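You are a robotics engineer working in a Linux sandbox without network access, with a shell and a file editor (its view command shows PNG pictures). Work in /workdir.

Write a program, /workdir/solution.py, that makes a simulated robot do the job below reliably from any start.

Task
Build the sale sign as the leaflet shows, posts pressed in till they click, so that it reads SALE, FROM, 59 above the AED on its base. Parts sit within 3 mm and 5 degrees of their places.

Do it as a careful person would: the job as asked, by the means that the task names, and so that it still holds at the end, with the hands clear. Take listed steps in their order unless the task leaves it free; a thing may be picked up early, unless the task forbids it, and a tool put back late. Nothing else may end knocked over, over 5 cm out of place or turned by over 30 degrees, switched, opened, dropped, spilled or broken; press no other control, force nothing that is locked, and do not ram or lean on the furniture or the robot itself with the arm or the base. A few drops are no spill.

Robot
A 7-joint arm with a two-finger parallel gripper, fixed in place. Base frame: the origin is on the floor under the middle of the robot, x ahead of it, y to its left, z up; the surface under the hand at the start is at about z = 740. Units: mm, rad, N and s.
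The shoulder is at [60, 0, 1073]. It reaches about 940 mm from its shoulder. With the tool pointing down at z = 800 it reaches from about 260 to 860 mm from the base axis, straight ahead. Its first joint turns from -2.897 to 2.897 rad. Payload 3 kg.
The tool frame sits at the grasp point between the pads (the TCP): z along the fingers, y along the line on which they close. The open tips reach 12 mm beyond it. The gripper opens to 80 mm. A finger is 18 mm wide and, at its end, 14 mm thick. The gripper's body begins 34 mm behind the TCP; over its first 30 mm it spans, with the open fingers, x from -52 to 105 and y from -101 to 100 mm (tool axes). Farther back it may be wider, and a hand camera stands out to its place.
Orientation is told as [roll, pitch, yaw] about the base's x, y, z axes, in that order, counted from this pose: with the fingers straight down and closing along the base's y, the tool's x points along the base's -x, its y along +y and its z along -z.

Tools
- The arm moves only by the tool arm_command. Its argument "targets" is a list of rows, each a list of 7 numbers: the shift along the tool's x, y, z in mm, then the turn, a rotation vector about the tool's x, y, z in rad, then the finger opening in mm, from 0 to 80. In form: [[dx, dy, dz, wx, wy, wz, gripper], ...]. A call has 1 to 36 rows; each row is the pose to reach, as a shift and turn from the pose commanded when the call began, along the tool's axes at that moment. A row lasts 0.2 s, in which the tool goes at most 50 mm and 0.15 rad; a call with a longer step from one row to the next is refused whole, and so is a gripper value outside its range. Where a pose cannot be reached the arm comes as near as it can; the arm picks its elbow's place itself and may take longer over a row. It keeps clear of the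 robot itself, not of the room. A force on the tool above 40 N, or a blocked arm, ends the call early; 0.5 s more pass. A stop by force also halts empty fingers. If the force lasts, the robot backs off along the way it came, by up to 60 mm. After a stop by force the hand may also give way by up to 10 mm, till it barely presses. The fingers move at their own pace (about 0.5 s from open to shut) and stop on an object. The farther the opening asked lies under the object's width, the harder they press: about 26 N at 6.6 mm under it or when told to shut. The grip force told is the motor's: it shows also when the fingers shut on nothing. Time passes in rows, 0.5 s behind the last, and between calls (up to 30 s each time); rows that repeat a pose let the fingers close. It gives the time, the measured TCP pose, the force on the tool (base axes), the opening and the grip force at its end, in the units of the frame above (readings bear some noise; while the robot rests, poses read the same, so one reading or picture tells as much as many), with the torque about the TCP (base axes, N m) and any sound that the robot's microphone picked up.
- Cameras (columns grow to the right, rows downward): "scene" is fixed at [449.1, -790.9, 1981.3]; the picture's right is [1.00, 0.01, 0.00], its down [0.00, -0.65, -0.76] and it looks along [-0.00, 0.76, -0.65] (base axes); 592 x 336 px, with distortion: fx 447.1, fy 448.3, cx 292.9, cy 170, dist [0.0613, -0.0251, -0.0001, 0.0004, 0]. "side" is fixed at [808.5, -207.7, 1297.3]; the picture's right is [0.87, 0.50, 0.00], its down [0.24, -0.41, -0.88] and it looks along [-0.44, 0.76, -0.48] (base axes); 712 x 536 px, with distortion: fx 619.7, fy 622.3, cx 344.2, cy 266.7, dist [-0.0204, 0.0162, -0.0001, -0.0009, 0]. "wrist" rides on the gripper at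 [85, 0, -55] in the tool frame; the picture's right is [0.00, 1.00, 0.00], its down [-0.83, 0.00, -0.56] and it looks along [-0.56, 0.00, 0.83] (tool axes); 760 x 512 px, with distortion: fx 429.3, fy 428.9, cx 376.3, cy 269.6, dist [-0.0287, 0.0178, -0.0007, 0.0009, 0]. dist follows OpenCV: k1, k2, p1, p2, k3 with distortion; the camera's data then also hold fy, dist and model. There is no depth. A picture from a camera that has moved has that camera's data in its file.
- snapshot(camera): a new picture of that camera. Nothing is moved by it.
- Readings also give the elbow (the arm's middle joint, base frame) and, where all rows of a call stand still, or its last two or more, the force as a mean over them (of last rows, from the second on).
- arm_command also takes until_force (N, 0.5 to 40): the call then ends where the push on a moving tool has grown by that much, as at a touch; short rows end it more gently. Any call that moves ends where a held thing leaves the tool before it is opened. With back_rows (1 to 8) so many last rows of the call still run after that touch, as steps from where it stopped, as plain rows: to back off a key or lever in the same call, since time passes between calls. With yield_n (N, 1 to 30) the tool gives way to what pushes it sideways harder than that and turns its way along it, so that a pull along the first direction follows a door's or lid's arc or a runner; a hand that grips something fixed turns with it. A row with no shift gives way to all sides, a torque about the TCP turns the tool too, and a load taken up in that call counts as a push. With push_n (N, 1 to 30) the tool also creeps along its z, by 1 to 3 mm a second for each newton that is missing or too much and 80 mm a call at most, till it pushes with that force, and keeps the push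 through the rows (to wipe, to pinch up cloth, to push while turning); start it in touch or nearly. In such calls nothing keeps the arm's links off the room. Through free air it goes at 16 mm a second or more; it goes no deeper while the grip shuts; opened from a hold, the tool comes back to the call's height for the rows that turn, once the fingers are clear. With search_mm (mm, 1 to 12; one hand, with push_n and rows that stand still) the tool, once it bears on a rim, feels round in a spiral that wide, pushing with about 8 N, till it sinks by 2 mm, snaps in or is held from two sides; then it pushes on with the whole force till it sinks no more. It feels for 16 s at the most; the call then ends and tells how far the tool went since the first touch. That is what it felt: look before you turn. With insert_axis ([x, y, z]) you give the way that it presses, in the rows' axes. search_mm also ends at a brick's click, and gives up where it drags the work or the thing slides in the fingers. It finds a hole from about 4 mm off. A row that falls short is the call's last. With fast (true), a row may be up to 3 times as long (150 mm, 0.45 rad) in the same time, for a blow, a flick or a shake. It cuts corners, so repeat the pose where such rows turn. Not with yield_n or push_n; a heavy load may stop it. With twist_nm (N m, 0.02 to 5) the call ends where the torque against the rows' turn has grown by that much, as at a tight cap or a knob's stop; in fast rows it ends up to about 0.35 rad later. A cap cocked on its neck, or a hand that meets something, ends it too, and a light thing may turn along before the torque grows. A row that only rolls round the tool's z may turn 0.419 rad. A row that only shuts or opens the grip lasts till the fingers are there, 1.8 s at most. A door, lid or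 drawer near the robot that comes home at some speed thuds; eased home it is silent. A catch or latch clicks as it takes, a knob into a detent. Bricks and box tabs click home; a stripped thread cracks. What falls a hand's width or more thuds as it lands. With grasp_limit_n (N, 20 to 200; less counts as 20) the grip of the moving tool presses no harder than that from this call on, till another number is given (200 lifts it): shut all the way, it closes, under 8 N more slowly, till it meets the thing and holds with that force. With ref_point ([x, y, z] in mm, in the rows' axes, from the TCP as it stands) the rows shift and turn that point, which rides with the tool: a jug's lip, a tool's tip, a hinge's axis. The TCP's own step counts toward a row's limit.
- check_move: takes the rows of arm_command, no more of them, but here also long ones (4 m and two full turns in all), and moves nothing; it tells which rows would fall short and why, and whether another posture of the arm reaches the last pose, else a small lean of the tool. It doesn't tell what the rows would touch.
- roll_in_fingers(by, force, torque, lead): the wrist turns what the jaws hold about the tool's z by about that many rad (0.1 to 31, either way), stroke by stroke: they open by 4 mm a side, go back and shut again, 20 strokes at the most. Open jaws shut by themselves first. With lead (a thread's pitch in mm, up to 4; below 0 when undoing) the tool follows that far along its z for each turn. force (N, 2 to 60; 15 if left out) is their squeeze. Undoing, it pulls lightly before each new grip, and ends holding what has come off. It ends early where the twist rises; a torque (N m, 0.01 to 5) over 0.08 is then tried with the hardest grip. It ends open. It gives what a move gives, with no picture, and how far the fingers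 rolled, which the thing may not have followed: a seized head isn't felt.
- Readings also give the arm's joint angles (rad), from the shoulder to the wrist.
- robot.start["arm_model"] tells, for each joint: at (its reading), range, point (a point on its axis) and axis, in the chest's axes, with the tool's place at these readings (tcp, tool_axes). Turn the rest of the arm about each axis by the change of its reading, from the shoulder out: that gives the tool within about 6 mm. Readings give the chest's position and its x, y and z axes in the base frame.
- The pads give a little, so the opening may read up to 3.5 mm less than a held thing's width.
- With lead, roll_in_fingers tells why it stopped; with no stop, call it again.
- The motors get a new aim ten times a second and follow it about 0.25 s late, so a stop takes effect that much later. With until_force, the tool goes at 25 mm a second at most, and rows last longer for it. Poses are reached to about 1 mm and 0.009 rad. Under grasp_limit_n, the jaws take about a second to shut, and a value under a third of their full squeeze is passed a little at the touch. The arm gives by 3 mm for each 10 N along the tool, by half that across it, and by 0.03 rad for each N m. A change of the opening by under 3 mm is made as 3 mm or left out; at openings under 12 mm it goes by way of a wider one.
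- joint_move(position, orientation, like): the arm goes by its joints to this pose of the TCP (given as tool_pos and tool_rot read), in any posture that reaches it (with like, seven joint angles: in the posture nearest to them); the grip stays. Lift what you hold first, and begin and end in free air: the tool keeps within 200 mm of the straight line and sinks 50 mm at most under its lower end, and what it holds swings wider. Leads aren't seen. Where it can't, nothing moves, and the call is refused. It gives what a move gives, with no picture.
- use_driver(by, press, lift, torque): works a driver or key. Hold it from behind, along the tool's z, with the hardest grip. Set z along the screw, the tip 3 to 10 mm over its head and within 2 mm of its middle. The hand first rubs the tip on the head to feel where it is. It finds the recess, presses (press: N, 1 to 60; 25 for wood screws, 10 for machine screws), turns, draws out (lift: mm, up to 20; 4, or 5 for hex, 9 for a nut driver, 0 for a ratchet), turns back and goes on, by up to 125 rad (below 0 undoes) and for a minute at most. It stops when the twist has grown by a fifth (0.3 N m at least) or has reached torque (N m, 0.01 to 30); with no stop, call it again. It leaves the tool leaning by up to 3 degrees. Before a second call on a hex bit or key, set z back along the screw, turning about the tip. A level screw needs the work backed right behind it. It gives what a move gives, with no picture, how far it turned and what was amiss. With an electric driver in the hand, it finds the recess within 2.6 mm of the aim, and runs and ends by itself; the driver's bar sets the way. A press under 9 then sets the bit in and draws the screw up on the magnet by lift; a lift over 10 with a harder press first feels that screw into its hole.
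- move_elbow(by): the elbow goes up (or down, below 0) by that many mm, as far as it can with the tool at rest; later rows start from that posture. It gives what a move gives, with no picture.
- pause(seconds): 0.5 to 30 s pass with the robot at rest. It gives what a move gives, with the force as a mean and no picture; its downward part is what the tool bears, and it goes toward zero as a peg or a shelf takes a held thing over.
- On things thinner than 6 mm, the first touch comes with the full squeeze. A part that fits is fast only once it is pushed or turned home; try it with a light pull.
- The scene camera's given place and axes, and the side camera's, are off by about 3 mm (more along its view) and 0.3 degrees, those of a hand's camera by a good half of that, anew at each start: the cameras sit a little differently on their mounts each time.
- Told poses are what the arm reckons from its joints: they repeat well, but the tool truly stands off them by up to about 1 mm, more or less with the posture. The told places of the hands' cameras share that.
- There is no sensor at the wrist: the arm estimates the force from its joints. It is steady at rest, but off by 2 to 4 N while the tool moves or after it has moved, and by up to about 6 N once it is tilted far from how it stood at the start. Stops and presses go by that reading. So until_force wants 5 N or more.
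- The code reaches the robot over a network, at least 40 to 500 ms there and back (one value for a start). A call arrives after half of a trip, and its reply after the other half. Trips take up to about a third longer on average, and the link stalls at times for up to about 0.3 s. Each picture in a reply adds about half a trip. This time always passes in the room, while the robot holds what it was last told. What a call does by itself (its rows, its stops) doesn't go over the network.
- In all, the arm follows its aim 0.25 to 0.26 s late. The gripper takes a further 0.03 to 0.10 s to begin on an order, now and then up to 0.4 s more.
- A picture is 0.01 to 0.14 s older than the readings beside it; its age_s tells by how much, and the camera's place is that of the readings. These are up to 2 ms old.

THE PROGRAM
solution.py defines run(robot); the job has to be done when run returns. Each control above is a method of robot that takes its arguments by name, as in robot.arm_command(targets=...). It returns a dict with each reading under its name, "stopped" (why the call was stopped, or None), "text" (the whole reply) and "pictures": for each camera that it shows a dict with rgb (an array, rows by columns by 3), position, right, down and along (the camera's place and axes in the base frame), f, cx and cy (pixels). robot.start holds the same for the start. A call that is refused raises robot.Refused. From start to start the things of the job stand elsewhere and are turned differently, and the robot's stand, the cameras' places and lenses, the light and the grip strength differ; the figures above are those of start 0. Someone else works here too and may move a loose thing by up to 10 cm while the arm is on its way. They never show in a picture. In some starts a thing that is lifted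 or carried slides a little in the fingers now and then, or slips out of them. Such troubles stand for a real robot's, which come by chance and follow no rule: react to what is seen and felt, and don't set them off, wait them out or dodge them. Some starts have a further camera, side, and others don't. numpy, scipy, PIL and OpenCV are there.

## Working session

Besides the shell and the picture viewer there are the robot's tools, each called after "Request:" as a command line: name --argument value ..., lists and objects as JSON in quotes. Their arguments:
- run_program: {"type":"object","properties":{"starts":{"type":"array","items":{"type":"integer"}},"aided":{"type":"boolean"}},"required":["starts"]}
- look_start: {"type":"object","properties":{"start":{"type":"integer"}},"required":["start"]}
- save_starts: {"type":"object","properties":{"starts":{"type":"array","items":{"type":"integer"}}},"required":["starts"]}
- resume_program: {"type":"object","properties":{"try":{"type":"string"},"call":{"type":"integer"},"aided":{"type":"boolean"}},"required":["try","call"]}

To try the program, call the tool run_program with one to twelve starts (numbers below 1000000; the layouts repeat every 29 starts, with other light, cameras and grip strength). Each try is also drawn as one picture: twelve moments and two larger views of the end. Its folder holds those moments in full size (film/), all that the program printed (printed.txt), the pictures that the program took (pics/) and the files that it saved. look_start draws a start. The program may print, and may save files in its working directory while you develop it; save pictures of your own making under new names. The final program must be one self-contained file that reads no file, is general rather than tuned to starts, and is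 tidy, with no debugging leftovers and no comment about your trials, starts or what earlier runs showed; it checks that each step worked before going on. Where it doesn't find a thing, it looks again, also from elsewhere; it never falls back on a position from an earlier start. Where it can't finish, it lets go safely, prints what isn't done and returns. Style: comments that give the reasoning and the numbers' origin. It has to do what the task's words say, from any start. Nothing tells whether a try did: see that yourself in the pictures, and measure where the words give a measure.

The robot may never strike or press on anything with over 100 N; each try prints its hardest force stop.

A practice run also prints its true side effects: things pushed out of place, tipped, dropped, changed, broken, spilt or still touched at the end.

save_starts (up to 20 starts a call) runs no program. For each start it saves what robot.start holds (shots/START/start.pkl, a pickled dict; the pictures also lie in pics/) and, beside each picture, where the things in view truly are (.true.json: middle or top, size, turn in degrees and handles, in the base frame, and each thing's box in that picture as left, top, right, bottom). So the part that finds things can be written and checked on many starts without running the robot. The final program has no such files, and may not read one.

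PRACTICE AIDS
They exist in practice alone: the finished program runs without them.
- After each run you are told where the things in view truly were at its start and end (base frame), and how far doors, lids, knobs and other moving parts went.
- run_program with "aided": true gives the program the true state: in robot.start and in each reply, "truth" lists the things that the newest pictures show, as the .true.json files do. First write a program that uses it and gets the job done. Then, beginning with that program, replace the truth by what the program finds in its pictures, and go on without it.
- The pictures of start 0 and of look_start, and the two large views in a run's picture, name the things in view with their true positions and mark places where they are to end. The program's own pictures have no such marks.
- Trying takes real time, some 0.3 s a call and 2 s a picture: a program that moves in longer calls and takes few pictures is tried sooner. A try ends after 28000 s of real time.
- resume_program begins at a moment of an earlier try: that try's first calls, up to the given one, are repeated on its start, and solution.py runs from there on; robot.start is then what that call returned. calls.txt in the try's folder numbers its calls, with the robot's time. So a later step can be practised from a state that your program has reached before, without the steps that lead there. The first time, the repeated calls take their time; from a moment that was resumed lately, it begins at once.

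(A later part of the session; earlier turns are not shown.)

```bash
cd /workdir; ls; wc -l src/*.py; ls runs | tail -5; cat runs/019_start1/log.txt | head -150
```

```text
__pycache__
build.sh
chk.py
chk2.py
dev
lib0.py
pics
runs
shots
solution.py
src
src_v13
start0
v
     9 src/00_head.py
    67 src/10_geom.py
   127 src/20_parts.py
   323 src/30_vision.py
   134 src/35_lost.py
   211 src/40_scene.py
   195 src/50_plan.py
   338 src/60_steps.py
    73 src/70_arm.py
   566 src/80_job.py
  2043 total
016_start14
017_start14
018_start14
019_start1
019_start8
    2 #0 way 2 (1196 1290) [1.35 -0.38 0.00 1.91 0.00 1.55 -0.00]
    5 #1 way 2 (1290 1290) [0.95 -0.38 0.00 1.91 0.00 1.55 -0.00]
    8 #2 way 2 (1291 1290) [0.55 -0.38 0.00 1.91 0.00 1.55 -0.00]
   12 #3 way 2 (1290 1290) [0.15 -0.38 0.00 1.91 0.00 1.55 -0.00]
   15 #4 way 2 (1289 1290) [-0.25 -0.38 0.00 1.91 0.00 1.55 -0.00]
   18 #5 locate base 0.62
   18 #5 locate card rack 0.56
   18 #5 locate post holder 0.62
   18 #5 locate top bar 0.69
   18 #5 way 2 (1290 966) [1.87 0.27 -1.05 2.20 0.43 0.80 1.95]
   46 #6 way 2 (966 966) [0.82 0.06 0.01 2.27 0.08 0.89 0.62]
   52 #7 way 2 (965 966) [0.77 0.07 -0.01 2.26 -0.10 0.87 -0.89]
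   56 #8 way 2 (966 966) [0.78 0.14 -0.00 2.20 -0.09 0.72 -2.46]
   61 #9 mount 4 0.80 [0.80 1.19 1.27 -0.45 -0.65 -0.55]
   61 #9 label ((0.00 69) (1.00 69))
   61 #9 truth sign base [-0.07 -1.15] 0.56
   61 #9 truth black top bar [-1.26 -1.21] 0.58
   61 #9 truth post holder [-1.52 -1.37] -0.36
   61 #9 truth card rack [-1.06 -2.51] 0.33
   61 #9 way 2 (966 1001) [1.24 0.24 -0.01 2.02 0.06 0.63 -0.17]
   68 #10 check card rack 0.96 [0.49 0.45 0.00 0.00 0.00 -0.14]
   68 #10 digit (0.40 0.36) [-85.3 62.7 8.00]
   68 #10 digit (0.00 0.40) [-0.02 62.8 8.00]
   68 #10 digit (0.36 0.00) [85.0 62.8 8.00]
   68 #10 prints ((0.89 0.44) (0.89 0.45) (0.89 0.41) (0.82 0.31) (0.82 0.31))
   68 #10 == first long post
   68 #10 plan base 0.17 [0.00 0.00 179.0] [0.00 0.00 -1.00] [-82.0 0.00 34.0] [0.00 0.00 -1.00]
   71 #10 way 2 (1000 1001) [0.45 0.56 -0.06 1.45 0.03 1.13 1.72]
   76 #11 check post holder 0.91 [-0.59 0.85 0.00 0.00 0.00 2.36]
   76 #11 check first long post 0.72 [-0.00 0.11 0.77 -2.47 2.41 4.35]
   80 #12 grasp off [1.50 0.73 -0.01 -2.65 -1.16 -1.18] 16.00
   84 #12 FORCED SLIDE 5.79 -6.15
   86 #13 held (0.47 0.67) [0.34 5.56 1.75]
   86 #13 load 0.67 [0.34 0.19 5.56 -2.84 1.75 -0.14] 5.68
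   86 #13 SLIPPED
   90 #13 down [0.00 0.00] True 0.08 0
   92 #13 plan base 0.17 [0.00 0.00 179.0] [0.00 0.00 -1.00] [-82.0 0.00 34.0] [0.00 0.00 -1.00]
   92 #13 way 2 (985 1002) [0.45 0.57 -0.06 1.43 0.03 1.14 1.72]
   95 #14 check post holder 0.93 [-0.12 -0.42 0.00 0.00 0.00 0.65]
   95 #14 check first long post 0.76 [0.16 -0.31 0.14 -0.06 1.54 0.98]
   99 #15 grasp off [0.96 0.94 -0.29 -2.82 -1.34 -0.32] 16.00
  101 #16 held (0.70 0.69) [0.04 0.43 -1.34]
  101 #16 load 0.70 [0.06 0.16 0.25 -2.66 -1.01 1.73] 0.73
  101 #16 way 2 (1084 1036) [0.74 0.26 -0.02 1.95 0.01 0.93 0.56]
  110 #17 held (0.73 0.73) [-0.06 0.31 -1.29]
  110 #17 load 0.73 [-0.13 0.24 0.36 -0.74 -0.69 -3.15] 0.61
  110 #17 check base 0.88 [0.70 0.16 0.00 0.00 0.00 -0.48]
  110 #17 off [0.09 -0.45 7.30 1.24 -1.67 -1.64]
  112 #18 check base 0.88 [-0.21 -0.08 0.00 0.00 0.00 0.09]
  112 #18 off [0.20 0.85 2.94 1.46 -2.22 -1.12]
  114 #19 check base 0.87 [0.16 -0.13 0.00 0.00 0.00 -0.78]
  114 #19 off [-0.85 -0.13 2.21 2.08 6.55 7.92]
  115 #20 check base 0.88 [-0.00 0.19 0.00 0.00 0.00 0.84]
  115 #20 off [0.28 -1.63 -0.23 -7.43 -1.29 -1.57]
  119 #21 down [0.00 0.00] True 2.43 0.00
  121 #21   !! (heard: snap)
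  121 #21 press 20 1
  123 #21 == short post
  123 #21 plan base 0.97 [0.00 0.00 85.0] [0.00 0.00 -1.00] [0.00 0.00 34.0] [0.00 0.00 -1.00]
  123 #21 way 2 (986 1001) [0.54 0.61 -0.07 1.37 0.04 1.16 1.80]
  127 #22 check post holder 0.92 [0.56 0.05 0.00 0.00 0.00 0.61]
  127 #22 check short post 0.84 [-0.07 0.14 0.14 -1.50 -0.02 3.89]
  136 #23 grasp off [1.33 1.44 -1.20 2.92 0.16 1.78] 16.00
  139 #23 FORCED SLIDE 7.08 8.60
  142 #24 held (0.48 0.67) [0.43 10.4 -25.1]
  142 #24 load 0.67 [0.43 0.29 10.4 -8.79 -25.1 -1.46] 10.89
  142 #24 SLIPPED
  146 #24 down [0.00 0.00] True -2.47 0
  148 #24 plan base 0.97 [0.00 0.00 85.0] [0.00 0.00 -1.00] [0.00 0.00 34.0] [0.00 0.00 -1.00]
  148 #24 way 2 (892 1001) [0.54 0.62 -0.07 1.36 0.04 1.17 1.80]
  151 #25 check post holder 0.92 [0.17 0.22 0.00 0.00 0.00 0.42]
  151 #25 check short post 0.86 [-0.32 -0.62 0.05 1.18 1.95 3.29]
  159 #26 grasp off [1.19 0.76 -0.41 -3.18 -0.36 -0.72] 16.00
  161 #27 held (0.74 0.67) [0.48 2.58 -24.7]
  161 #27 load 0.74 [0.19 0.19 0.03 0.62 -4.16 -0.79] 0.33
  161 #27 way 2 (891 1192) [0.83 0.24 -0.03 2.27 0.01 0.63 0.64]
  178 #28 held (0.71 0.71) [0.22 -0.07 -5.46]
  178 #28 load 0.71 [0.07 0.24 0.06 0.99 -3.31 -2.96] 0.31
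  178 #28 check base 0.70 [-0.86 -0.23 0.00 0.00 0.00 0.03]
  178 #28 off [-1.23 -1.19 7.71 -2.36 -2.08 5.17]
  180 #29 check base 0.71 [-0.22 -0.07 0.00 0.00 0.00 0.07]
  180 #29 off [-0.05 -0.08 3.22 -2.34 -2.13 -3.65]
  183 #29 down [0.00 0.00] True 2.15 0.00
  185 #29   !! (heard: snap)
  185 #29 press 20 1
  187 #29 == second long post
  187 #29 plan base 0.18 [0.00 0.00 179.0] [0.00 0.00 -1.00] [82.0 0.00 34.0] [0.00 0.00 -1.00]
  187 #29 way 2 (992 1051) [0.28 0.54 0.05 1.48 -0.03 1.12 1.66]
  194 #30 check post holder 0.67 [-0.05 -0.76 0.00 0.00 0.00 1.00]
  194 #30 check second long post 0.75 [-0.22 0.05 0.29 -2.87 -0.16 4.75]
  199 #31 grasp off [1.18 1.29 -0.57 -4.09 0.75 -4.15] 16.00
  202 #31 FORCED SLIDE 14.42 -7.68
  204 #32 held (0.45 0.64) [0.22 14.1 4.54]
  204 #32 load 0.64 [0.22 0.14 14.1 -3.41 4.54 4.75] 14.19
  204 #32 SLIPPED
  208 #32 down [0.00 0.00] True 0.35 0
  210 #32 plan base 0.18 [0.00 0.00 179.0] [0.00 0.00 -1.00] [82.0 0.00 34.0] [0.00 0.00 -1.00]
  210 #32 way 2 (992 1002) [0.36 0.54 -0.04 1.48 0.03 1.12 1.63]
  212 #33 check post holder 0.73 [0.28 -0.59 0.00 0.00 0.00 -5.51]
  212 #33 check second long post 0.74 [0.02 -0.28 0.11 -0.35 -0.45 8.66]
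  217 #34 grasp off [1.21 1.12 -0.18 -3.30 -0.61 1.37] 16.00
  219 #35 held (0.69 0.71) [0.16 0.10 -1.86]
  219 #35 load 0.69 [0.13 0.20 0.06 -2.84 -1.43 -1.74] 0.74
  219 #35 way 2 (984 1136) [0.87 -0.10 0.03 2.43 0.00 0.82 -2.39]
  234 #36 held (0.63 0.62) [0.01 0.16 -0.38]
  234 #36 load 0.63 [0.13 0.21 0.04 -0.92 -2.48 -1.81] 0.51
  234 #36 check base 0.78 [0.31 -0.46 0.00 0.00 0.00 2.13]
  234 #36 off [1.57 1.28 7.83 0.27 -7.66 -6.43]
  236 #37 check base 0.82 [0.01 0.40 0.00 0.00 0.00 -2.07]
  236 #37 off [0.12 -0.09 3.20 0.80 1.05 4.69]
  239 #37 down [0.00 0.00] True 2.25 0.00
  241 #37   !! (heard: snap)
  241 #37 press 20 1
  244 #37 == 5
  244 #37 plan base 3.58 [0.00 0.00 93.0] [0.15 0.00 -0.99] [-41.0 0.00 34.0] [-0.15 -0.02 -0.99]
  245 #37 way 2 (1011 881) [1.18 1.14 -0.01 0.76 -0.15 1.22 1.45]
  255 #38 check card rack 0.92 [-0.03 0.80 0.00 0.00 0.00 0.28]
  255 #38 check 5 0.88 [0.03 -0.38 -0.03 -5.34 0.00 -0.49]
  259 #39 grasp off [-1.48 1.80 -0.95 -11.0 -2.67 0.31] 2.70
  262 #39 FORCED SLIDE 12.00 22.59
  264 #40 held (0.37 0.84) [0.92 6.83 -184.5]
  264 #40 load 0.84 [0.92 0.16 6.83 -4.96 -184.5 1.45] 20.97
  264 #40 SLIPPED
  268 #40 down [0.00 0.00] True 6.63 0
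  275 #40 down [0.00 1.50] True 7.04 0
  281 #40 down [0.00 -1.50] True 20.73 0
  287 #40 down [0.00 3.00] True 20.33 0
  292 #40 down [0.00 -3.00] True 20.73 0
  298 #40 down [0.00 4.50] True 20.63 0
  304 #40 down [0.00 -4.50] True 20.73 0
  305 #40 way 2 (887 1004) [0.38 0.38 0.05 2.17 -0.01 0.63 0.43]
  316 #41 held (0.69 0.91) [0.13 6.15 170.1]
  316 #41 load 0.91 [0.13 0.13 6.15 2.34 170.1 1.95] 20.56
  316 #41 way 2 (879 860) [0.43 0.33 0.00 2.28 -0.14 0.41 0.56]
  320 #42 held (0.93 0.93) [0.23 -0.23 -2.10]
  320 #42 load 0.93 [0.17 0.12 -0.16 1.20 -2.12 -0.11] 0.31
  320 #42 off [-1.12 -1.78 10.8 -3.54 0.93 -0.63]
  324 #43 down [0.00 0.00] True 0.26 0.00
  326 #43 search 5 [566.0 234.0 790.0]
  326 #43 way 2 (860 1099) [0.42 -0.12 0.01 2.11 0.00 1.30 -0.00]
  330 #44 way 2 (1100 1099) [0.36 -0.02 -0.01 2.02 -0.16 1.18 -1.32]
  334 #45 way 2 (1099 1099) [0.50 -0.02 0.02 2.02 0.16 1.18 1.32]
  340 #46   cand 0.39 540 0.10 [572.4 243.6 786.3] [-0.14 -0.10 0.99]
  340 #46   cand 0.39 540 0.10 [572.4 243.6 786.3] [-0.14 -0.10 0.99]
  340 #46   cand 0.30 504 -1.41 [570.6 258.7 761.3] [0.28 -0.09 0.95]
  340 #46   cand 0.96 506 0.96 [565.9 285.8 740.5] [0.00 1.00 0.01]
  340 #46 found 3 0.96 [565.9 285.8 740.5] (([567.0 287.0 742.0] 90))
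  340 #46 way 2 (1099 967) [0.50 0.20 0.02 2.06 -0.00 1.03 0.00]
  347 #47 way 2 (968 929) [0.53 0.29 -0.02 2.07 -0.19 0.83 -1.17]
  351 #48 way 2 (929 979) [0.50 0.29 0.01 2.07 0.19 0.83 1.17]
```

```bash
cd /workdir; cat src/80_job.py
```

```text
# ----------------------------------------------------------------------------
# The job
# ----------------------------------------------------------------------------

def nudges(reach, across_only):
    """Offsets at which to feel for an opening, the nearest first. It takes a part from 1 mm off, so 1.5 mm apart do."""
    steps = np.arange(-4, 5)
    points = grid([0] if across_only else steps, steps) @ ([[1.5, 0], [0, 1.5]] if across_only else [[1.5, 0], [0.75, 1.3]])
    points = points[norm(points, axis=1) < reach]
    return points[np.lexsort((np.arctan2(*points.T), norm(points, axis=1).round(1)))]


class Job:
    def __init__(self, robot):
        self.arm, self.scene = Arm(robot), Scene()
        self.kinematics = Kinematics(robot.start)
        self.planner = Planner(self.kinematics, self.scene)
        self.mount = np.eye(4)
        self.load = None        # the part in the hand
        self.gripped = None     # its pose there, as it was taken
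        self.targets = []       # (step, place): where it is to go, and failing that, where else
        self.homes = {}         # where things stood before they were slid
        self.bumps = 0
        self.steps, self.done = [], []

    # ---- getting about

    def look(self):
        view = View(self.arm.picture(), self.arm.opening, self.mount)
        keep(self, view)  #DBG
        return view

    def unload(self, on=None, local=None):
        """The load is out of the hand: in a known place, or else lost."""
        part, self.load = self.load, None
        part.held, part.lost = False, on is None
        part.on, part.local = on, self.arm.T @ part.local if local is None else local

    def went(self, arrived):
        """Checks a move, and that the load is still there."""
        arm, part, why = self.arm, self.load, self.arm.stopped
        if part and "left the tool" in (why or ""):
            arm.rest(1.5)       # till the fingers have shut
        if part and arm.opening < 1.2:
            self.unload()
            raise Trouble(f"the {part.name} slipped out of the fingers")
        if not arrived:
            # Something is not as it was thought to be: all that is near the hand is looked at anew.
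            self.bumps += 1
            if self.bumps > 5:
                raise GiveUp("the arm keeps meeting something")
            for thing in self.scene.fixtures():
                thing.lost |= thing is not part and not thing.on and norm(thing.T[:2, 3] - arm.T[:2, 3]) < 250
            raise Trouble(f"a move ended early ({why})")

    def travel(self, goal, posture):
        arm, forward = self.arm, self.kinematics.forward
        load = carry(self.load.T, self.load.shape.skin) if self.load else None
        way = self.kinematics.route(arm.q, posture, max(arm.grip, arm.opening), self.scene.things(but=[self.load]), load)
        if way is None:
            raise Trouble("there is no free way")
        log("way", len(way), [round(forward(q)[0][2, 3]) for q in way], posture)  #DBG
        rise, sink = (forward(way[i])[0][:3, 3] - forward(q)[0][:3, 3] for i, q in ((0, arm.q), (-1, posture)))
        if rise[2] > 10:
            self.went(arm.move(at(*rise) @ arm.aim))
        mishap(self, "carry", way)  #DBG
        for start, end in zip(way, way[1:]):
            # In short pieces a joint move keeps to the way that was checked.
            pieces = int(abs(end - start)[:6].max() / 0.9) + 1
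            for q in np.linspace(start, end, pieces + 1)[1:]:
                self.went(arm.jump(at(*sink) @ goal if np.allclose(q, way[-1]) else forward(q)[0], q))
        if sink[2] > 10:
            self.went(arm.move(goal, 15, until_force=15))
        else:
            arm.rest()
            self.went(True)

    def view_of(self, point, bearings, slants, distances):
        """A picture of a point from the first of these bearings that can be had, or None."""
        spot = self.planner.viewpoint(np.array(point), bearings, slants, distances, max(self.arm.grip, self.arm.opening), self.load)
        if spot is None:
            return None
        self.travel(*spot)
        return self.look()

    def bearing(self, point):
        return np.arctan2(*(point[:2] - self.kinematics.shoulder[:2])[::-1])

    def views_round(self, point, distances, turns=(0, 1.3, -1.3)):
        """Pictures of a point from several sides."""
        views = [self.view_of(point, self.bearing(point) + turn + np.array([0, -0.3, 0.3, -0.6]) * (np.sign(turn) or 1),
                              (0.45, 0.3, 0.6), distances) for turn in turns]
        return [view for view in views if view]

    def overview(self, bearing, radius=440, height=550):
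        """From high above; that is clear of all things, found or not."""
        T = at(*self.kinematics.shoulder[:2], yaw=bearing) @ hand_pose(radius, 0, TABLE + height, pitch=-0.05)
        self.travel(T, self.kinematics.follow([T], [])[1][0])
        return self.look()

    def sweeps(self):
        """Overviews of all that is in reach; if asked for more, from farther out and round."""
        yield [self.overview(bearing) for bearing in (1.35, 0.95, 0.55, 0.15, -0.25)]
        yield [self.overview(bearing, 560, 480) for bearing in (-0.7, 0.35, 0.75, 1.15, 1.7)]

    # ---- finding things

    def survey(self):
        scene, views = self.scene, [self.look()]
        if self.arm.T[2, 3] < TABLE + 450:
            self.went(self.arm.move(raised(self.arm.aim, 100)))
        for more in self.sweeps():
            views += more
            scene.leaflet = find_leaflet(views)
            missing = [t for t in (scene.base, scene.rack, scene.holder, scene.bar) if t.local is None and not scene.locate(views, t)]
            if scene.leaflet and not missing:
                break
        if missing:
            raise Trouble("cannot find the " + ", ".join(thing.name for thing in missing))
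        views += self.calibrate()
        for view in views:
            view.mount = self.mount
        for thing in (scene.rack, scene.holder, scene.bar):
            scene.refine(views, thing, 8, 1.5)
        scene.table = cv2.convexHull(np.vstack([thing.corners()[:, :2] for thing in scene.fixtures()]).astype(np.float32))
        compare(self)  #DBG
        return True

    def calibrate(self):
        """Views of the base from all round show how the camera truly sits on the hand, and which side is the front."""
        scene, base = self.scene, self.scene.base
        middle, views = carry(base.T, [0, 0, 20]), []
        sides = yaw_of(base.T) + np.pi / 2 * np.arange(4)
        for side in sorted(sides, key=lambda b: wrap(b - self.bearing(middle) - 0.785)):
            views.append(self.view_of(middle, side + np.array([0, 0.3, -0.3, 0.6, -0.6]), (0.5, 0.35, 0.2), (290, 330, 250, 380)))
        views = [view for view in views if view]
        if len(views) < 2:
            raise Trouble("cannot get views of the base")
        scene.refine(views, base, 8, 2)
        share, _ = fit_edges(views, [base], ON_TABLE, scene.things(), (8, 6, 4, 3, 2, 2), (2, 2, 2, 0.004, 0.004, 0.004))
        log("mount", len(views), share, untwist(views[0].mount) * (1, 1, 1, 1e3, 1e3, 1e3))  #DBG
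        if share < 0.45 or not scene.face_base(views):
            base.lost = True
            raise Trouble("cannot make out the base")
        self.mount = views[0].mount
        return views

    def read_cards(self):
        rack = self.scene.rack
        for turn in (0, 0.4, -0.4):
            bearings = yaw_of(rack.T) + np.pi / 2 + turn + np.array([0, 0.25, -0.25, 0.5, -0.5])
            view = self.view_of(carry(rack.T, [0, 40, 50]), bearings, (0.85, 0.7), (330, 400, 470))
            if view:
                self.check(view, rack)
                if self.scene.read_numbers([view]):
                    return True
        raise Trouble("cannot read the cards")

    def check(self, view, thing):
        """Measures a thing anew. If it is not about where it was, it will have to be looked for."""
        before, scene = thing.T, self.scene
        share = scene.refine([view], thing, 4, 1) if thing in (scene.base, scene.holder, scene.rack) else scene.refine_part([view], thing)
        log("check", thing.name, share, untwist(inv(before) @ thing.T) * (1, 1, 1, 1e3, 1e3, 1e3))  #DBG
        if share < (0.5 if thing.on or thing in (scene.holder, scene.rack) else 0.38):       # black or bare metal shows fewer edges
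            thing.T, thing.lost = before, True
            raise Trouble(f"the {thing.name} is not where it was")

    def find_again(self, thing):
        """Looks for a thing that stands on the table near where it was, from one side after the other."""
        middle, views = thing.T[:3, 3], []
        for turn in (0, 0.7, -0.7):
            views += self.views_round(middle, (480, 420, 540), [turn])
            if views and self.scene.locate(views, thing, lambda x, y: np.hypot(x - middle[0], y - middle[1]) < 160):
                log("found again", thing.name, thing.T[:3, 3] - middle)  #DBG
                break
        else:
            if not any(self.scene.locate(views, thing) for views in self.sweeps()):
                raise Trouble(f"cannot find the {thing.name}")
        thing.lost = False

    def search(self, step):
        """Looks for a part that has fallen or moved: round where it was, else all over the table; then from close by."""
        scene, part, arm = self.scene, step.part, self.arm
        last, spot = part.T, carry(part.T, part.shape.middle)
        log("search", part.name, spot)  #DBG
        if not arm.grip:
            arm.jaws(30)
        for place in step.places if part.shape not in POSTS else ():      # over its place, it may have fallen right in
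            if norm(carry(scene.base.T @ place, part.shape.middle)[:2] - spot[:2]) < 10 and self.verify(step, place):
                return
        guesses = [last] + [other.carrier.T @ place for other, place in self.targets[:2] if other.part is part]

        def found(views):
            if len(views) < 2:
                return False
            scene.review(views, but=part)
            part.on, part.local = None, None
            share = find_fallen(views, part, scene.things(), guesses)
            log("found", len(views), share, part.local is not None and carry(part.T, (part.shape.low + part.shape.high) / 2), true_of(part))  #DBG
            if share < 0.4:
                part.local = last
            return share >= 0.4

        wide = [self.views_round(np.r_[spot[:2], TABLE + 20], (430, 380, 480))]
        for views in itertools.chain(wide, self.sweeps()):
            if found(views):
                guesses = [part.T]
                close = self.views_round(carry(part.T, part.shape.middle), (270, 310, 360, 420))
                if found(close if len(close) > 1 else close + views):
                    break
        else:
            raise GiveUp(f"cannot find the {part.name}")
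        part.lost, self.planner.spurned = False, []
        if part is scene.bar:       # its holes go right through, so either side may be up
            part.T = max(part.T @ half_turns(BAR), key=lambda T: T[2, 2])
        scene.lay_flat(close, part)
        if part.shape in CARDS:
            scene.orient(close + views, part)
            if not part.read and abs(part.T[2, 1]) < 0.5:       # it stands, so its front can be looked at
                behind = np.arctan2(*part.T[1::-1, 1]) + np.array([0, 0.4, -0.4, 0.8, -0.8])
                view = self.view_of(carry(part.T, part.shape.middle), behind, (0.7, 0.55), (300, 380))
                scene.orient(close + [view] * bool(view), part)
        if part.read:
            scene.seat(part)
        log("lies", part.on and part.on.name, part.read, part.T[2, :3], carry(part.T, part.shape.middle))  #DBG

    # ---- sliding things within reach

    def slide(self, thing, plan):
        descent, opening, pressed, goal = plan
        arm = self.arm
        self.homes.setdefault(thing, thing.T)
        log("slide", thing.name, untwist(inv(thing.T) @ goal), pressed)  #DBG
        arm.jaws(opening)
        self.travel(descent.top, descent.posture)
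        handle = inv(thing.T) @ descent.end
        self.check(self.look(), thing)
        self.went(arm.move(thing.T @ handle, 8, until_force=10))
        if pressed:     # with about 8 N: the arm gives by 3 mm for 10 N
            arm.lower(12, 7)
            arm.move(raised(arm.aim, -2.5), 3)
        else:
            arm.shut(gently=False)
        arm.move(goal @ inv(thing.T) @ arm.aim, 6)
        log("slid", arm.T[:3, 3], arm.force, arm.opening)  #DBG
        thing.T, thing.lost = goal, True
        arm.jaws(opening)
        self.went(arm.move(raised(arm.aim, 30)))

    def make_room(self, thing, good, neighbours=()):
        """Slides a thing till good() holds; if it is hemmed in, one of the neighbours gives way first."""
        planner = self.planner
        plan = planner.shift(thing, good)
        if plan:
            return self.slide(thing, plan)
        for other in neighbours:
            with self.scene.supposing():
                other.local = None
                ideal = planner.shift(thing, good)
            aside = ideal and planner.shift(other, lambda: planner.shift(thing, good, [ideal[-1]]))
            if aside:
                return self.slide(other, aside)
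        raise GiveUp(f"the {thing.name} cannot be brought within reach")

    def arrange(self):
        """The base and the bar are brought within reach first, while nothing stands in the way."""
        scene, planner, steps = self.scene, self.planner, self.steps
        if not planner.placeable(steps):
            return self.make_room(scene.base, lambda: planner.placeable(steps, 8), [scene.bar])
        good = functools.partial(planner.all_roomy, steps[-1:], steps[:-1])
        plan = not good() and planner.shift(scene.bar, good)
        return self.slide(scene.bar, plan) if plan else True

    def tidy(self):
        """The rack and the holder go back if they had to be slid far."""
        for thing in (self.scene.rack, self.scene.holder):
            home = self.homes.get(thing)
            if home is not None and thing.off(home) > 42:
                goals = [between(home, thing.T, share) for share in np.arange(0, 35, 5) / thing.off(home)]
                plan = self.planner.shift(thing, lambda: True, goals[::-1][2:] + goals[::-1][:2])
                if plan is None:
                    raise GiveUp(f"the {thing.name} cannot be slid back")
                return self.slide(thing, plan)
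        return True

    # ---- taking and placing

    def plan(self, step, later):
        """The next transfer for the step's part. If it is out of reach, it is slid nearer instead."""
        scene, planner, part = self.scene, self.planner, step.part
        step = planner.vacant(step)

        def leaves_room(place):
            with scene.supposing():
                part.on, part.local = scene.base, place
                return planner.possible(later[:2])

        if part is scene.posts[0]:      # the other posts must still be able to go in beside it
            step.places = list(filter(leaves_room, step.places)) or step.places
        as_it_came = part.on or (part is scene.bar and part.T[2, 2] > 0.999)
        transfer = planner.transfer(step) if as_it_came else planner.detour(step)
        if transfer:
            return transfer
        carrier = part.on or part
        neighbours = [t for t in scene.fixtures() if t not in (carrier, scene.base)]
        if as_it_came:
            steps = [step] + [s for s in later if s.part.on is carrier]
            return self.make_room(carrier, lambda: planner.all_roomy(steps), neighbours)
        return self.make_room(part, lambda: planner.graspable(part))

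    def take(self, transfer):
        arm, scene, step, grip = self.arm, self.scene, transfer.step, transfer.grip
        part, span, opening = step.part, step.span(grip), step.opening(grip)
        edgewise = part.shape in CARDS and span > 10        # the cards are stiff plates, 3 mm thick
        log("plan", step.carrier.name, transfer.cost, grip[:3, 3], grip[:3, 2], transfer.place[:3, 3], (step.carrier.T @ transfer.place @ grip)[:3, 2])  #DBG
        arm.jaws(opening)
        if step.carrier is not scene.base or not part.on and part is not scene.bar:
            if step.carrier is not TABLE_TOP:       # a leaning hand will not see where the part goes in
                for view in self.views_round(carry(step.carrier.T @ transfer.place, [0, 0, 0]), (300, 360, 420), [0]):
                    self.check(view, step.carrier)
        try:
            self.travel(transfer.descent.top, transfer.descent.posture)
            view = self.look()
            for thing in filter(None, (part.on, part)):
                self.check(view, thing)
            goal = raised(part.T @ grip, 3 * edgewise)
            above = raised(goal, arm.aim[2, 3] - goal[2, 3])
            if norm(untwist(inv(arm.aim) @ above) * (1, 1, 1, 50, 50, 50)) > 2.5:
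                self.went(arm.move(above, 8, until_force=10))
            if not arm.move(goal, 8, until_force=10):
                part.lost = True
                arm.move(above, 8)
                raise Trouble(f"the hand met something at the {part.name}")
        except Trouble:
            self.planner.spurned += [transfer.descent.end] * (not part.on and part is not scene.bar)
            raise
        if edgewise and arm.lower(6, 5, 1):        # the tips feel for the table, and stay just off it
            arm.move(raised(arm.aim, 0.5))
        view = self.look()
        if part.on:
            scene.refine_part([view], part)
        arm.shut(gently=edgewise)
        if not span - 2.5 < arm.opening < span + 1.5 or arm.opening < 1.2:
            log("opening", arm.opening)  #DBG
            arm.jaws(opening)
            part.lost = True
            raise Trouble(f"the fingers missed the {part.name}")

        home = Step(part, part.on or TABLE_TOP, [], [], {scene.holder: TENON, scene.rack: RAIL_TOP - RACK_FLOOR}.get(part.on, 0))
        aside = Step(part, TABLE_TOP, [], [])
        origin = inv(home.carrier.T) @ part.T
        self.targets = [(step, transfer.place), (home, origin)] + [(aside, place) for place in self.planner.table_places(part)]
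        # Shutting sets the part square between the pads.
        seen = untwist(inv(view.hand) @ part.T @ grip)
        log("grasp off", seen * (1, 1, 1, 1e3, 1e3, 1e3), arm.opening)  #DBG
        self.gripped = twist(seen * (1, 0, 1, 0, 1, 0)) @ inv(grip)
        self.load, part.on, part.held, part.local = part, None, True, self.gripped
        mishap(self, "lift")  #DBG
        free = not arm.lower(-35, 15, 5)
        self.went(True)
        if not free or abs(arm.opening - span) > 3 or self.slipped(self.look()):
            print(f"The {part.name} has shifted in the fingers, so it is set down and taken anew.")
            log("SLIPPED")  #DBG
            del self.targets[0]
            if self.enter(home, origin, 0):
                self.went(arm.move(raised(arm.aim, 30)))

    def slipped(self, view):
        """Measures the load in the hand, and tells whether it has moved there."""
        part = self.load
        part.T = self.gripped
        share = self.scene.refine_held(view, part)
        log("load", share, untwist(part.T @ inv(self.gripped)) * (1, 1, 1, 1e3, 1e3, 1e3), part.off(self.gripped))  #DBG
        moved = norm((part.corners() - part.corners(self.gripped))[:, ::2], axis=1).max() > 5
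        if moved:
            self.gripped = twist(untwist(part.T @ inv(self.gripped)) * (1, 0, 1, 0, 1, 0)) @ self.gripped
        return moved

    def put(self, step, place):
        """Takes the load to a place and puts it in. Tells whether that could be done."""
        arm, part, carrier = self.arm, step.part, step.carrier
        for _ in range(3):
            insertion = self.planner.insertion(step, place, inv(self.gripped), lenient=True)
            if insertion is None:
                return False
            self.travel(insertion.top, insertion.posture)
            view = self.look()
            if not self.slipped(view):
                break
        # With the hand upright, the camera sees the part and its place together, and their errors cancel.
        sighted = carrier is not TABLE_TOP and arm.T[2, 2] < -0.85
        if not sighted:
            part.T = self.gripped
        for height in (7, 4, 2, 2) if sighted else (4,):
            if sighted:
                self.check(view, carrier)
            goal = raised(carrier.T @ place, step.entry + height)
            off = untwist(inv(goal) @ view.hand @ part.T)
            log("off", off * (1, 1, 1, 1e3, 1e3, 1e3))  #DBG
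            if sighted and height < 7 and norm(off[:2]) < 0.7:
                break
            touched = not arm.move(arm.aim @ inv(view.hand) @ goal @ inv(part.T), 3, until_force=8)
            self.went(True)
            if touched:
                break
            view = self.look()
        entered = self.enter(step, place, insertion.end[2, 3] - (insertion.top[2, 3] - step.entry - 15))
        self.went(arm.move(raised(arm.aim, max(insertion.top[2, 3] - arm.aim[2, 3], 10))))
        return entered

    def enter(self, step, place, slide):
        """Lowers the load from above its entry till `slide` short of its place, feeling about
        where it does not go in at once, and lets go. Tells whether it went in."""
        arm, part, scene = self.arm, step.part, self.scene
        home, post = step.carrier.T @ place, part.shape in POSTS

        def height():
            return (carry(arm.T @ part.T, part.shape.middle) - carry(home, part.shape.middle))[2]

        hover, arm.clicks = arm.aim, 0
        for number, nudge in enumerate(nudges(5 if post or step.carrier is scene.rack else 3.1, step.carrier is scene.rack)):
            if number:
                arm.move(at(*step.carrier.T[:2, :2] @ nudge) @ hover, 3, until_force=12)
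            touched = arm.lower(height() - slide + (4 if slide < 1 else 0), 8, 3)
            self.went(True)
            log("down", nudge, touched, height(), slide)  #DBG
            if post and 3 < height() < step.entry - 3.5:      # it has found the mouth, but rubs
                arm.lower(height(), 14, 1.5)
                self.went(True)
            if height() < slide + 4 or step.carrier is TABLE_TOP:
                break
            hover = raised(hover, max(arm.T[2, 3] + 3 - hover[2, 3], 0))
            self.went(not arm.lower(arm.aim[2, 3] - hover[2, 3], 30, 5))
        else:
            return False
        if post and step.carrier is scene.base:
            if not self.press():
                return False
            self.done.append(part)
        arm.jaws(step.opening(inv(self.gripped)))
        # In the sign, or back where it came from, it is as expected; elsewhere it has to be looked at.
        if step.carrier is scene.base or (step.carrier is not TABLE_TOP and not step.grips):
            self.unload(step.carrier, place)
        else:
            self.unload(None, home)
        return True

    def press(self):
        """Presses a post till it clicks; that takes 12 to 18 N. If no click is heard, a light pull tells."""
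        arm = self.arm
        for force in (20, 28, 35):
            arm.lower(16, force, 1.5)
            self.went(True)
            log("press", force, arm.clicks)  #DBG
            if arm.clicks:
                return True
        arm.move(raised(arm.aim, 2))
        fast = arm.lower(-8, 8, 1)
        if not fast:
            arm.lower(-TENON, 15)
        return fast

    def sign_view(self):
        """A picture of the sign's front."""
        base = self.scene.base
        front = yaw_of(base.T) + np.pi / 2 + np.array([0, 0.35, -0.35, 0.7, -0.7])
        view = self.view_of(carry(base.T, [0, 0, 120]), front, (0.9, 0.75, 0.6, 0.45), (370, 430, 320))
        view = view or self.view_of(carry(base.T, [0, 0, 120]), front + np.pi, (0.9, 0.75, 0.6, 0.45), (370, 430, 320))
        if view is None:
            raise Trouble("cannot get a view of the sign")
        self.check(view, base)
        return view

    def verify(self, step, place):
        """Looks whether a card or the bar sits in its place."""
        part, view = step.part, self.sign_view()
        with self.scene.supposing():
            part.on, part.local = self.scene.base, place
            seated = self.scene.seated(view, part)
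        if seated:
            part.on, part.local, part.lost = self.scene.base, place, False
            self.done.append(part)
        return seated

    def advance(self, step, later):
        """Does the next thing that the step's part needs. Tells whether it is in its place."""
        part = step.part
        if part.held:
            if not self.targets:
                raise GiveUp(f"the {part.name} cannot be put down")
            if not self.put(*self.targets[0]):
                del self.targets[0]
        elif part.lost:
            self.search(step)
        elif part.on is self.scene.base:
            part.lost = not self.verify(step, part.local)
        else:
            transfer = self.plan(step, later)
            if transfer:
                self.take(transfer)
        return part in self.done

    def persist(self, action, tries, part=None):
        """Repeats an action till it tells that it is done. Things that have moved are found again first."""
        reason = "it took too many tries"
        for _ in range(tries):
            try:
                for thing in self.scene.fixtures():
                    if thing.lost and thing is not part:
                        self.find_again(thing)
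                if action():
                    return
            except Trouble as trouble:
                reason = str(trouble)
                print(f"Trying again: {reason}.")
                log("TROUBLE", trouble)  #DBG
        raise GiveUp(reason)

    def inspect(self):
        """A last look at the whole sign, which also leaves the hand clear of it."""
        view = self.sign_view()
        self.done = [part for part in self.done if self.scene.seated(view, part)]
        return True

    def build(self):
        scene, base = self.scene, self.scene.base
        self.persist(self.survey, 3)
        self.persist(self.read_cards, 3)
        five, nine = (next(card for card in scene.numbers if card.name == name) for name in "59")
        outer = (-POST_X, POST_X)
        # In the leaflet's order. Each card comes to stand on the one below it.
        self.steps = [post_step(scene.posts[0], base, outer), post_step(scene.posts[1], base, [0]), post_step(scene.posts[2], base, outer),
                      card_step(five, base, -POST_X / 2, 0), card_step(nine, base, POST_X / 2, 0),
                      card_step(scene.strips[0], base, 0, 100), card_step(scene.strips[1], base, 0, 140), bar_step(scene.bar, base)]
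        self.persist(self.arrange, 8)
        for i, step in enumerate(self.steps):
            log("==", step.part.name)  #DBG
            self.persist(functools.partial(self.advance, step, self.steps[i + 1:]), 40, step.part)
        self.persist(self.tidy, 6)
        self.persist(self.inspect, 3)

    def withdraw(self):
        """Ends safely: what is still held is set down, and the hand goes up."""
        for target in list(self.targets[1:6] or self.targets):
            with contextlib.suppress(Trouble, GiveUp):
                if self.load:
                    self.put(*target)
        if self.load:
            self.arm.lower(300, 8, 5)
        self.arm.jaws(40)
        self.arm.lower(-120, 15, 5)


def run(robot):
    job = Job(robot)
    try:
        job.build()
    except (GiveUp, robot.Refused) as reason:
        print(f"Cannot go on: {reason}.")
        log("GIVEUP", reason)  #DBG
        job.look()  #DBG
        job.withdraw()
    finally:  #DBG
        finish()  #DBG
    missing = [step.part.name for step in job.steps if step.part not in job.done] if job.steps else ["all parts"]
    print("Not in place: " + ", ".join(missing) + "." if missing else "The sign is built.")
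```

```bash
cd /workdir; sed -n 150,400p runs/019_start1/log.txt | grep -v " way " | cut -c1-200 | head -150
```

```text
  358 #49   cand 0.76 503 0.76 [566.3 286.0 741.1] [-0.00 1.00 0.01]
  358 #49   cand 0.35 425 -0.51 [658.2 303.7 755.0] [0.86 0.51 -0.08]
  358 #49 found 3 0.76 [566.3 286.0 741.1] (([567.0 287.0 742.0] 90))
  358 #49 orient (0.00 0.98 0.00 0.60)
  358 #49 lies None True [0.00 -1.00 -0.00] [566.2 285.9 741.5]
  358 #49 plan card rack 5.28 [0.00 -11.7 69.5] [0.00 1.00 0.00] [-108.0 -62.5 8.00] [0.22 0.98 0.00]
  369 #50 check card rack 0.97 [-0.23 -0.28 0.00 0.00 0.00 -2.00]
  395 #51 check 5 0.81 [0.47 -0.00 -0.56 -0.00 1.13 0.00]
  404 #52 grasp off [1.14 0.66 -0.91 -0.67 2.25 -0.68] 69.00
  406 #53 held (0.95 0.95) [0.19 -0.44 -1.04]
  406 #53 load 0.95 [0.20 0.19 -0.44 1.06 -0.05 -2.73] 0.62
  429 #54 held (0.94 1.00) [0.43 -0.39 2.44]
  429 #54 load 0.94 [0.41 0.25 -0.38 4.08 1.86 -1.96] 0.70
  429 #54 off [-0.16 -1.43 10.2 0.79 0.89 -5.66]
  434 #55 down [0.00 0.00] True -1.04 0.00
  436 #55 search 5 [176.2 655.3 798.0]
  457 #58   cand 0.84 439 0.56 [175.7 655.5 798.1] [-0.01 0.08 1.00]
  457 #58   cand 0.84 439 0.56 [175.7 655.5 798.1] [-0.01 0.08 1.00]
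  457 #58   cand 0.08 3 -1.54 [585.9 265.7 726.1] [-0.05 -0.95 -0.31]
  457 #58   cand 0.60 541 0.60 [194.6 649.0 819.1] [-0.98 -0.08 -0.18]
  457 #58   cand 0.45 398 0.45 [286.8 685.3 818.8] [-0.95 -0.27 0.14]
  457 #58 found 3 0.60 [194.6 649.0 819.1] (([176.0 654.0 798.0] 2))
  474 #61   cand 0.49 489 0.49 [194.7 649.2 821.2] [-0.97 -0.10 -0.22]
  474 #61   cand 0.42 511 0.42 [284.4 728.7 825.2] [0.90 -0.43 0.00]
  474 #61   cand 0.52 455 0.41 [175.0 651.9 807.9] [-0.00 -0.09 -1.00]
  474 #61   cand 0.53 507 0.53 [190.3 650.1 802.5] [-1.00 0.02 0.02]
  474 #61   cand 0.92 480 0.63 [175.9 653.5 797.9] [0.00 0.04 -1.00]
  474 #61 found 3 0.63 [175.9 653.5 797.9] (([176.0 654.0 798.0] 2))
  474 #61 orient (0.61 0.00 0.88 0.00)
  474 #61 lies card rack True [-0.00 0.04 1.00] [175.9 653.5 797.9]
  474 #61 plan base 1.36 [-4.00 0.00 93.0] [0.00 0.00 -1.00] [-41.0 0.00 34.0] [0.00 0.00 -1.00]
  485 #62 check card rack 0.82 [-0.03 0.46 0.00 0.00 0.00 -0.38]
  485 #62 check 5 0.84 [0.23 -0.24 0.14 -1.31 0.00 -1.44]
  489 #63 grasp off [0.14 1.54 -0.47 3.13 -0.21 0.03] 2.70
  491 #64 held (0.96 0.96) [-0.00 -0.35 -1.80]
  491 #64 load 0.96 [-0.13 0.15 -0.20 0.01 -0.84 1.21] 0.33
  501 #65 held (1.00 1.00) [0.11 -0.39 0.35]
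  501 #65 load 1.00 [0.08 0.15 -0.36 0.05 0.05 1.29] 0.42
  501 #65 check base 0.87 [1.55 -0.78 0.00 0.00 0.00 -1.43]
  501 #65 off [-0.57 2.20 8.77 2.22 -2.85 -5.94]
  503 #66 check base 0.82 [-0.36 -0.29 0.00 0.00 0.00 -0.78]
  503 #66 off [0.41 -0.08 2.97 2.25 -2.89 3.53]
  513 #66 down [0.00 0.00] False 71.54 72.00
  521 #67 check base 0.72 [0.38 0.86 0.00 0.00 0.00 3.01]
  521 #67 seated 5 0.45 42 3.50 0.95
  521 #67 search 5 [474.2 391.4 824.0]
  524 #68 check base 0.74 [0.03 0.00 0.00 0.00 0.00 2.44]
  524 #68 seated 5 0.48 42 4.21 0.95
  542 #71   cand 0.76 358 0.52 [462.6 390.3 823.9] [0.01 0.00 1.00]
  542 #71   cand 0.74 358 0.50 [462.6 390.3 823.9] [0.01 0.00 1.00]
  542 #71   cand 1.00 2 -0.24 [180.6 664.1 800.1] [-0.01 -0.11 0.99]
  542 #71   cand 0.62 401 0.62 [368.7 619.8 787.1] [-0.12 -0.66 0.74]
  542 #71   cand 0.56 370 0.42 [468.9 411.1 827.3] [0.04 0.39 -0.92]
  542 #71 found 3 0.62 [368.7 619.8 787.1] (([475.0 393.0 824.0] 0))
  560 #74   cand 0.40 503 0.22 [363.8 637.2 800.1] [-0.19 -0.63 0.76]
  560 #74   cand 0.57 432 0.57 [322.5 653.2 782.2] [0.42 0.91 0.00]
  560 #74   cand 0.61 223 0.53 [318.6 658.0 772.4] [-0.18 0.97 0.18]
  560 #74   cand 0.40 326 0.40 [311.9 704.3 862.7] [-0.16 0.42 0.89]
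  560 #74   cand 0.21 394 0.21 [328.9 702.8 851.4] [0.96 0.26 -0.09]
  560 #74 found 3 0.57 [322.5 653.2 782.2] (([475.0 393.0 824.0] 0))
  560 #74 orient (0.00 -0.17 0.00 -0.20)
  560 #74 lies None False [0.42 0.91 0.00] [322.5 653.2 782.2]
  560 #74 GIVEUP the 5 cannot be brought within reach
```

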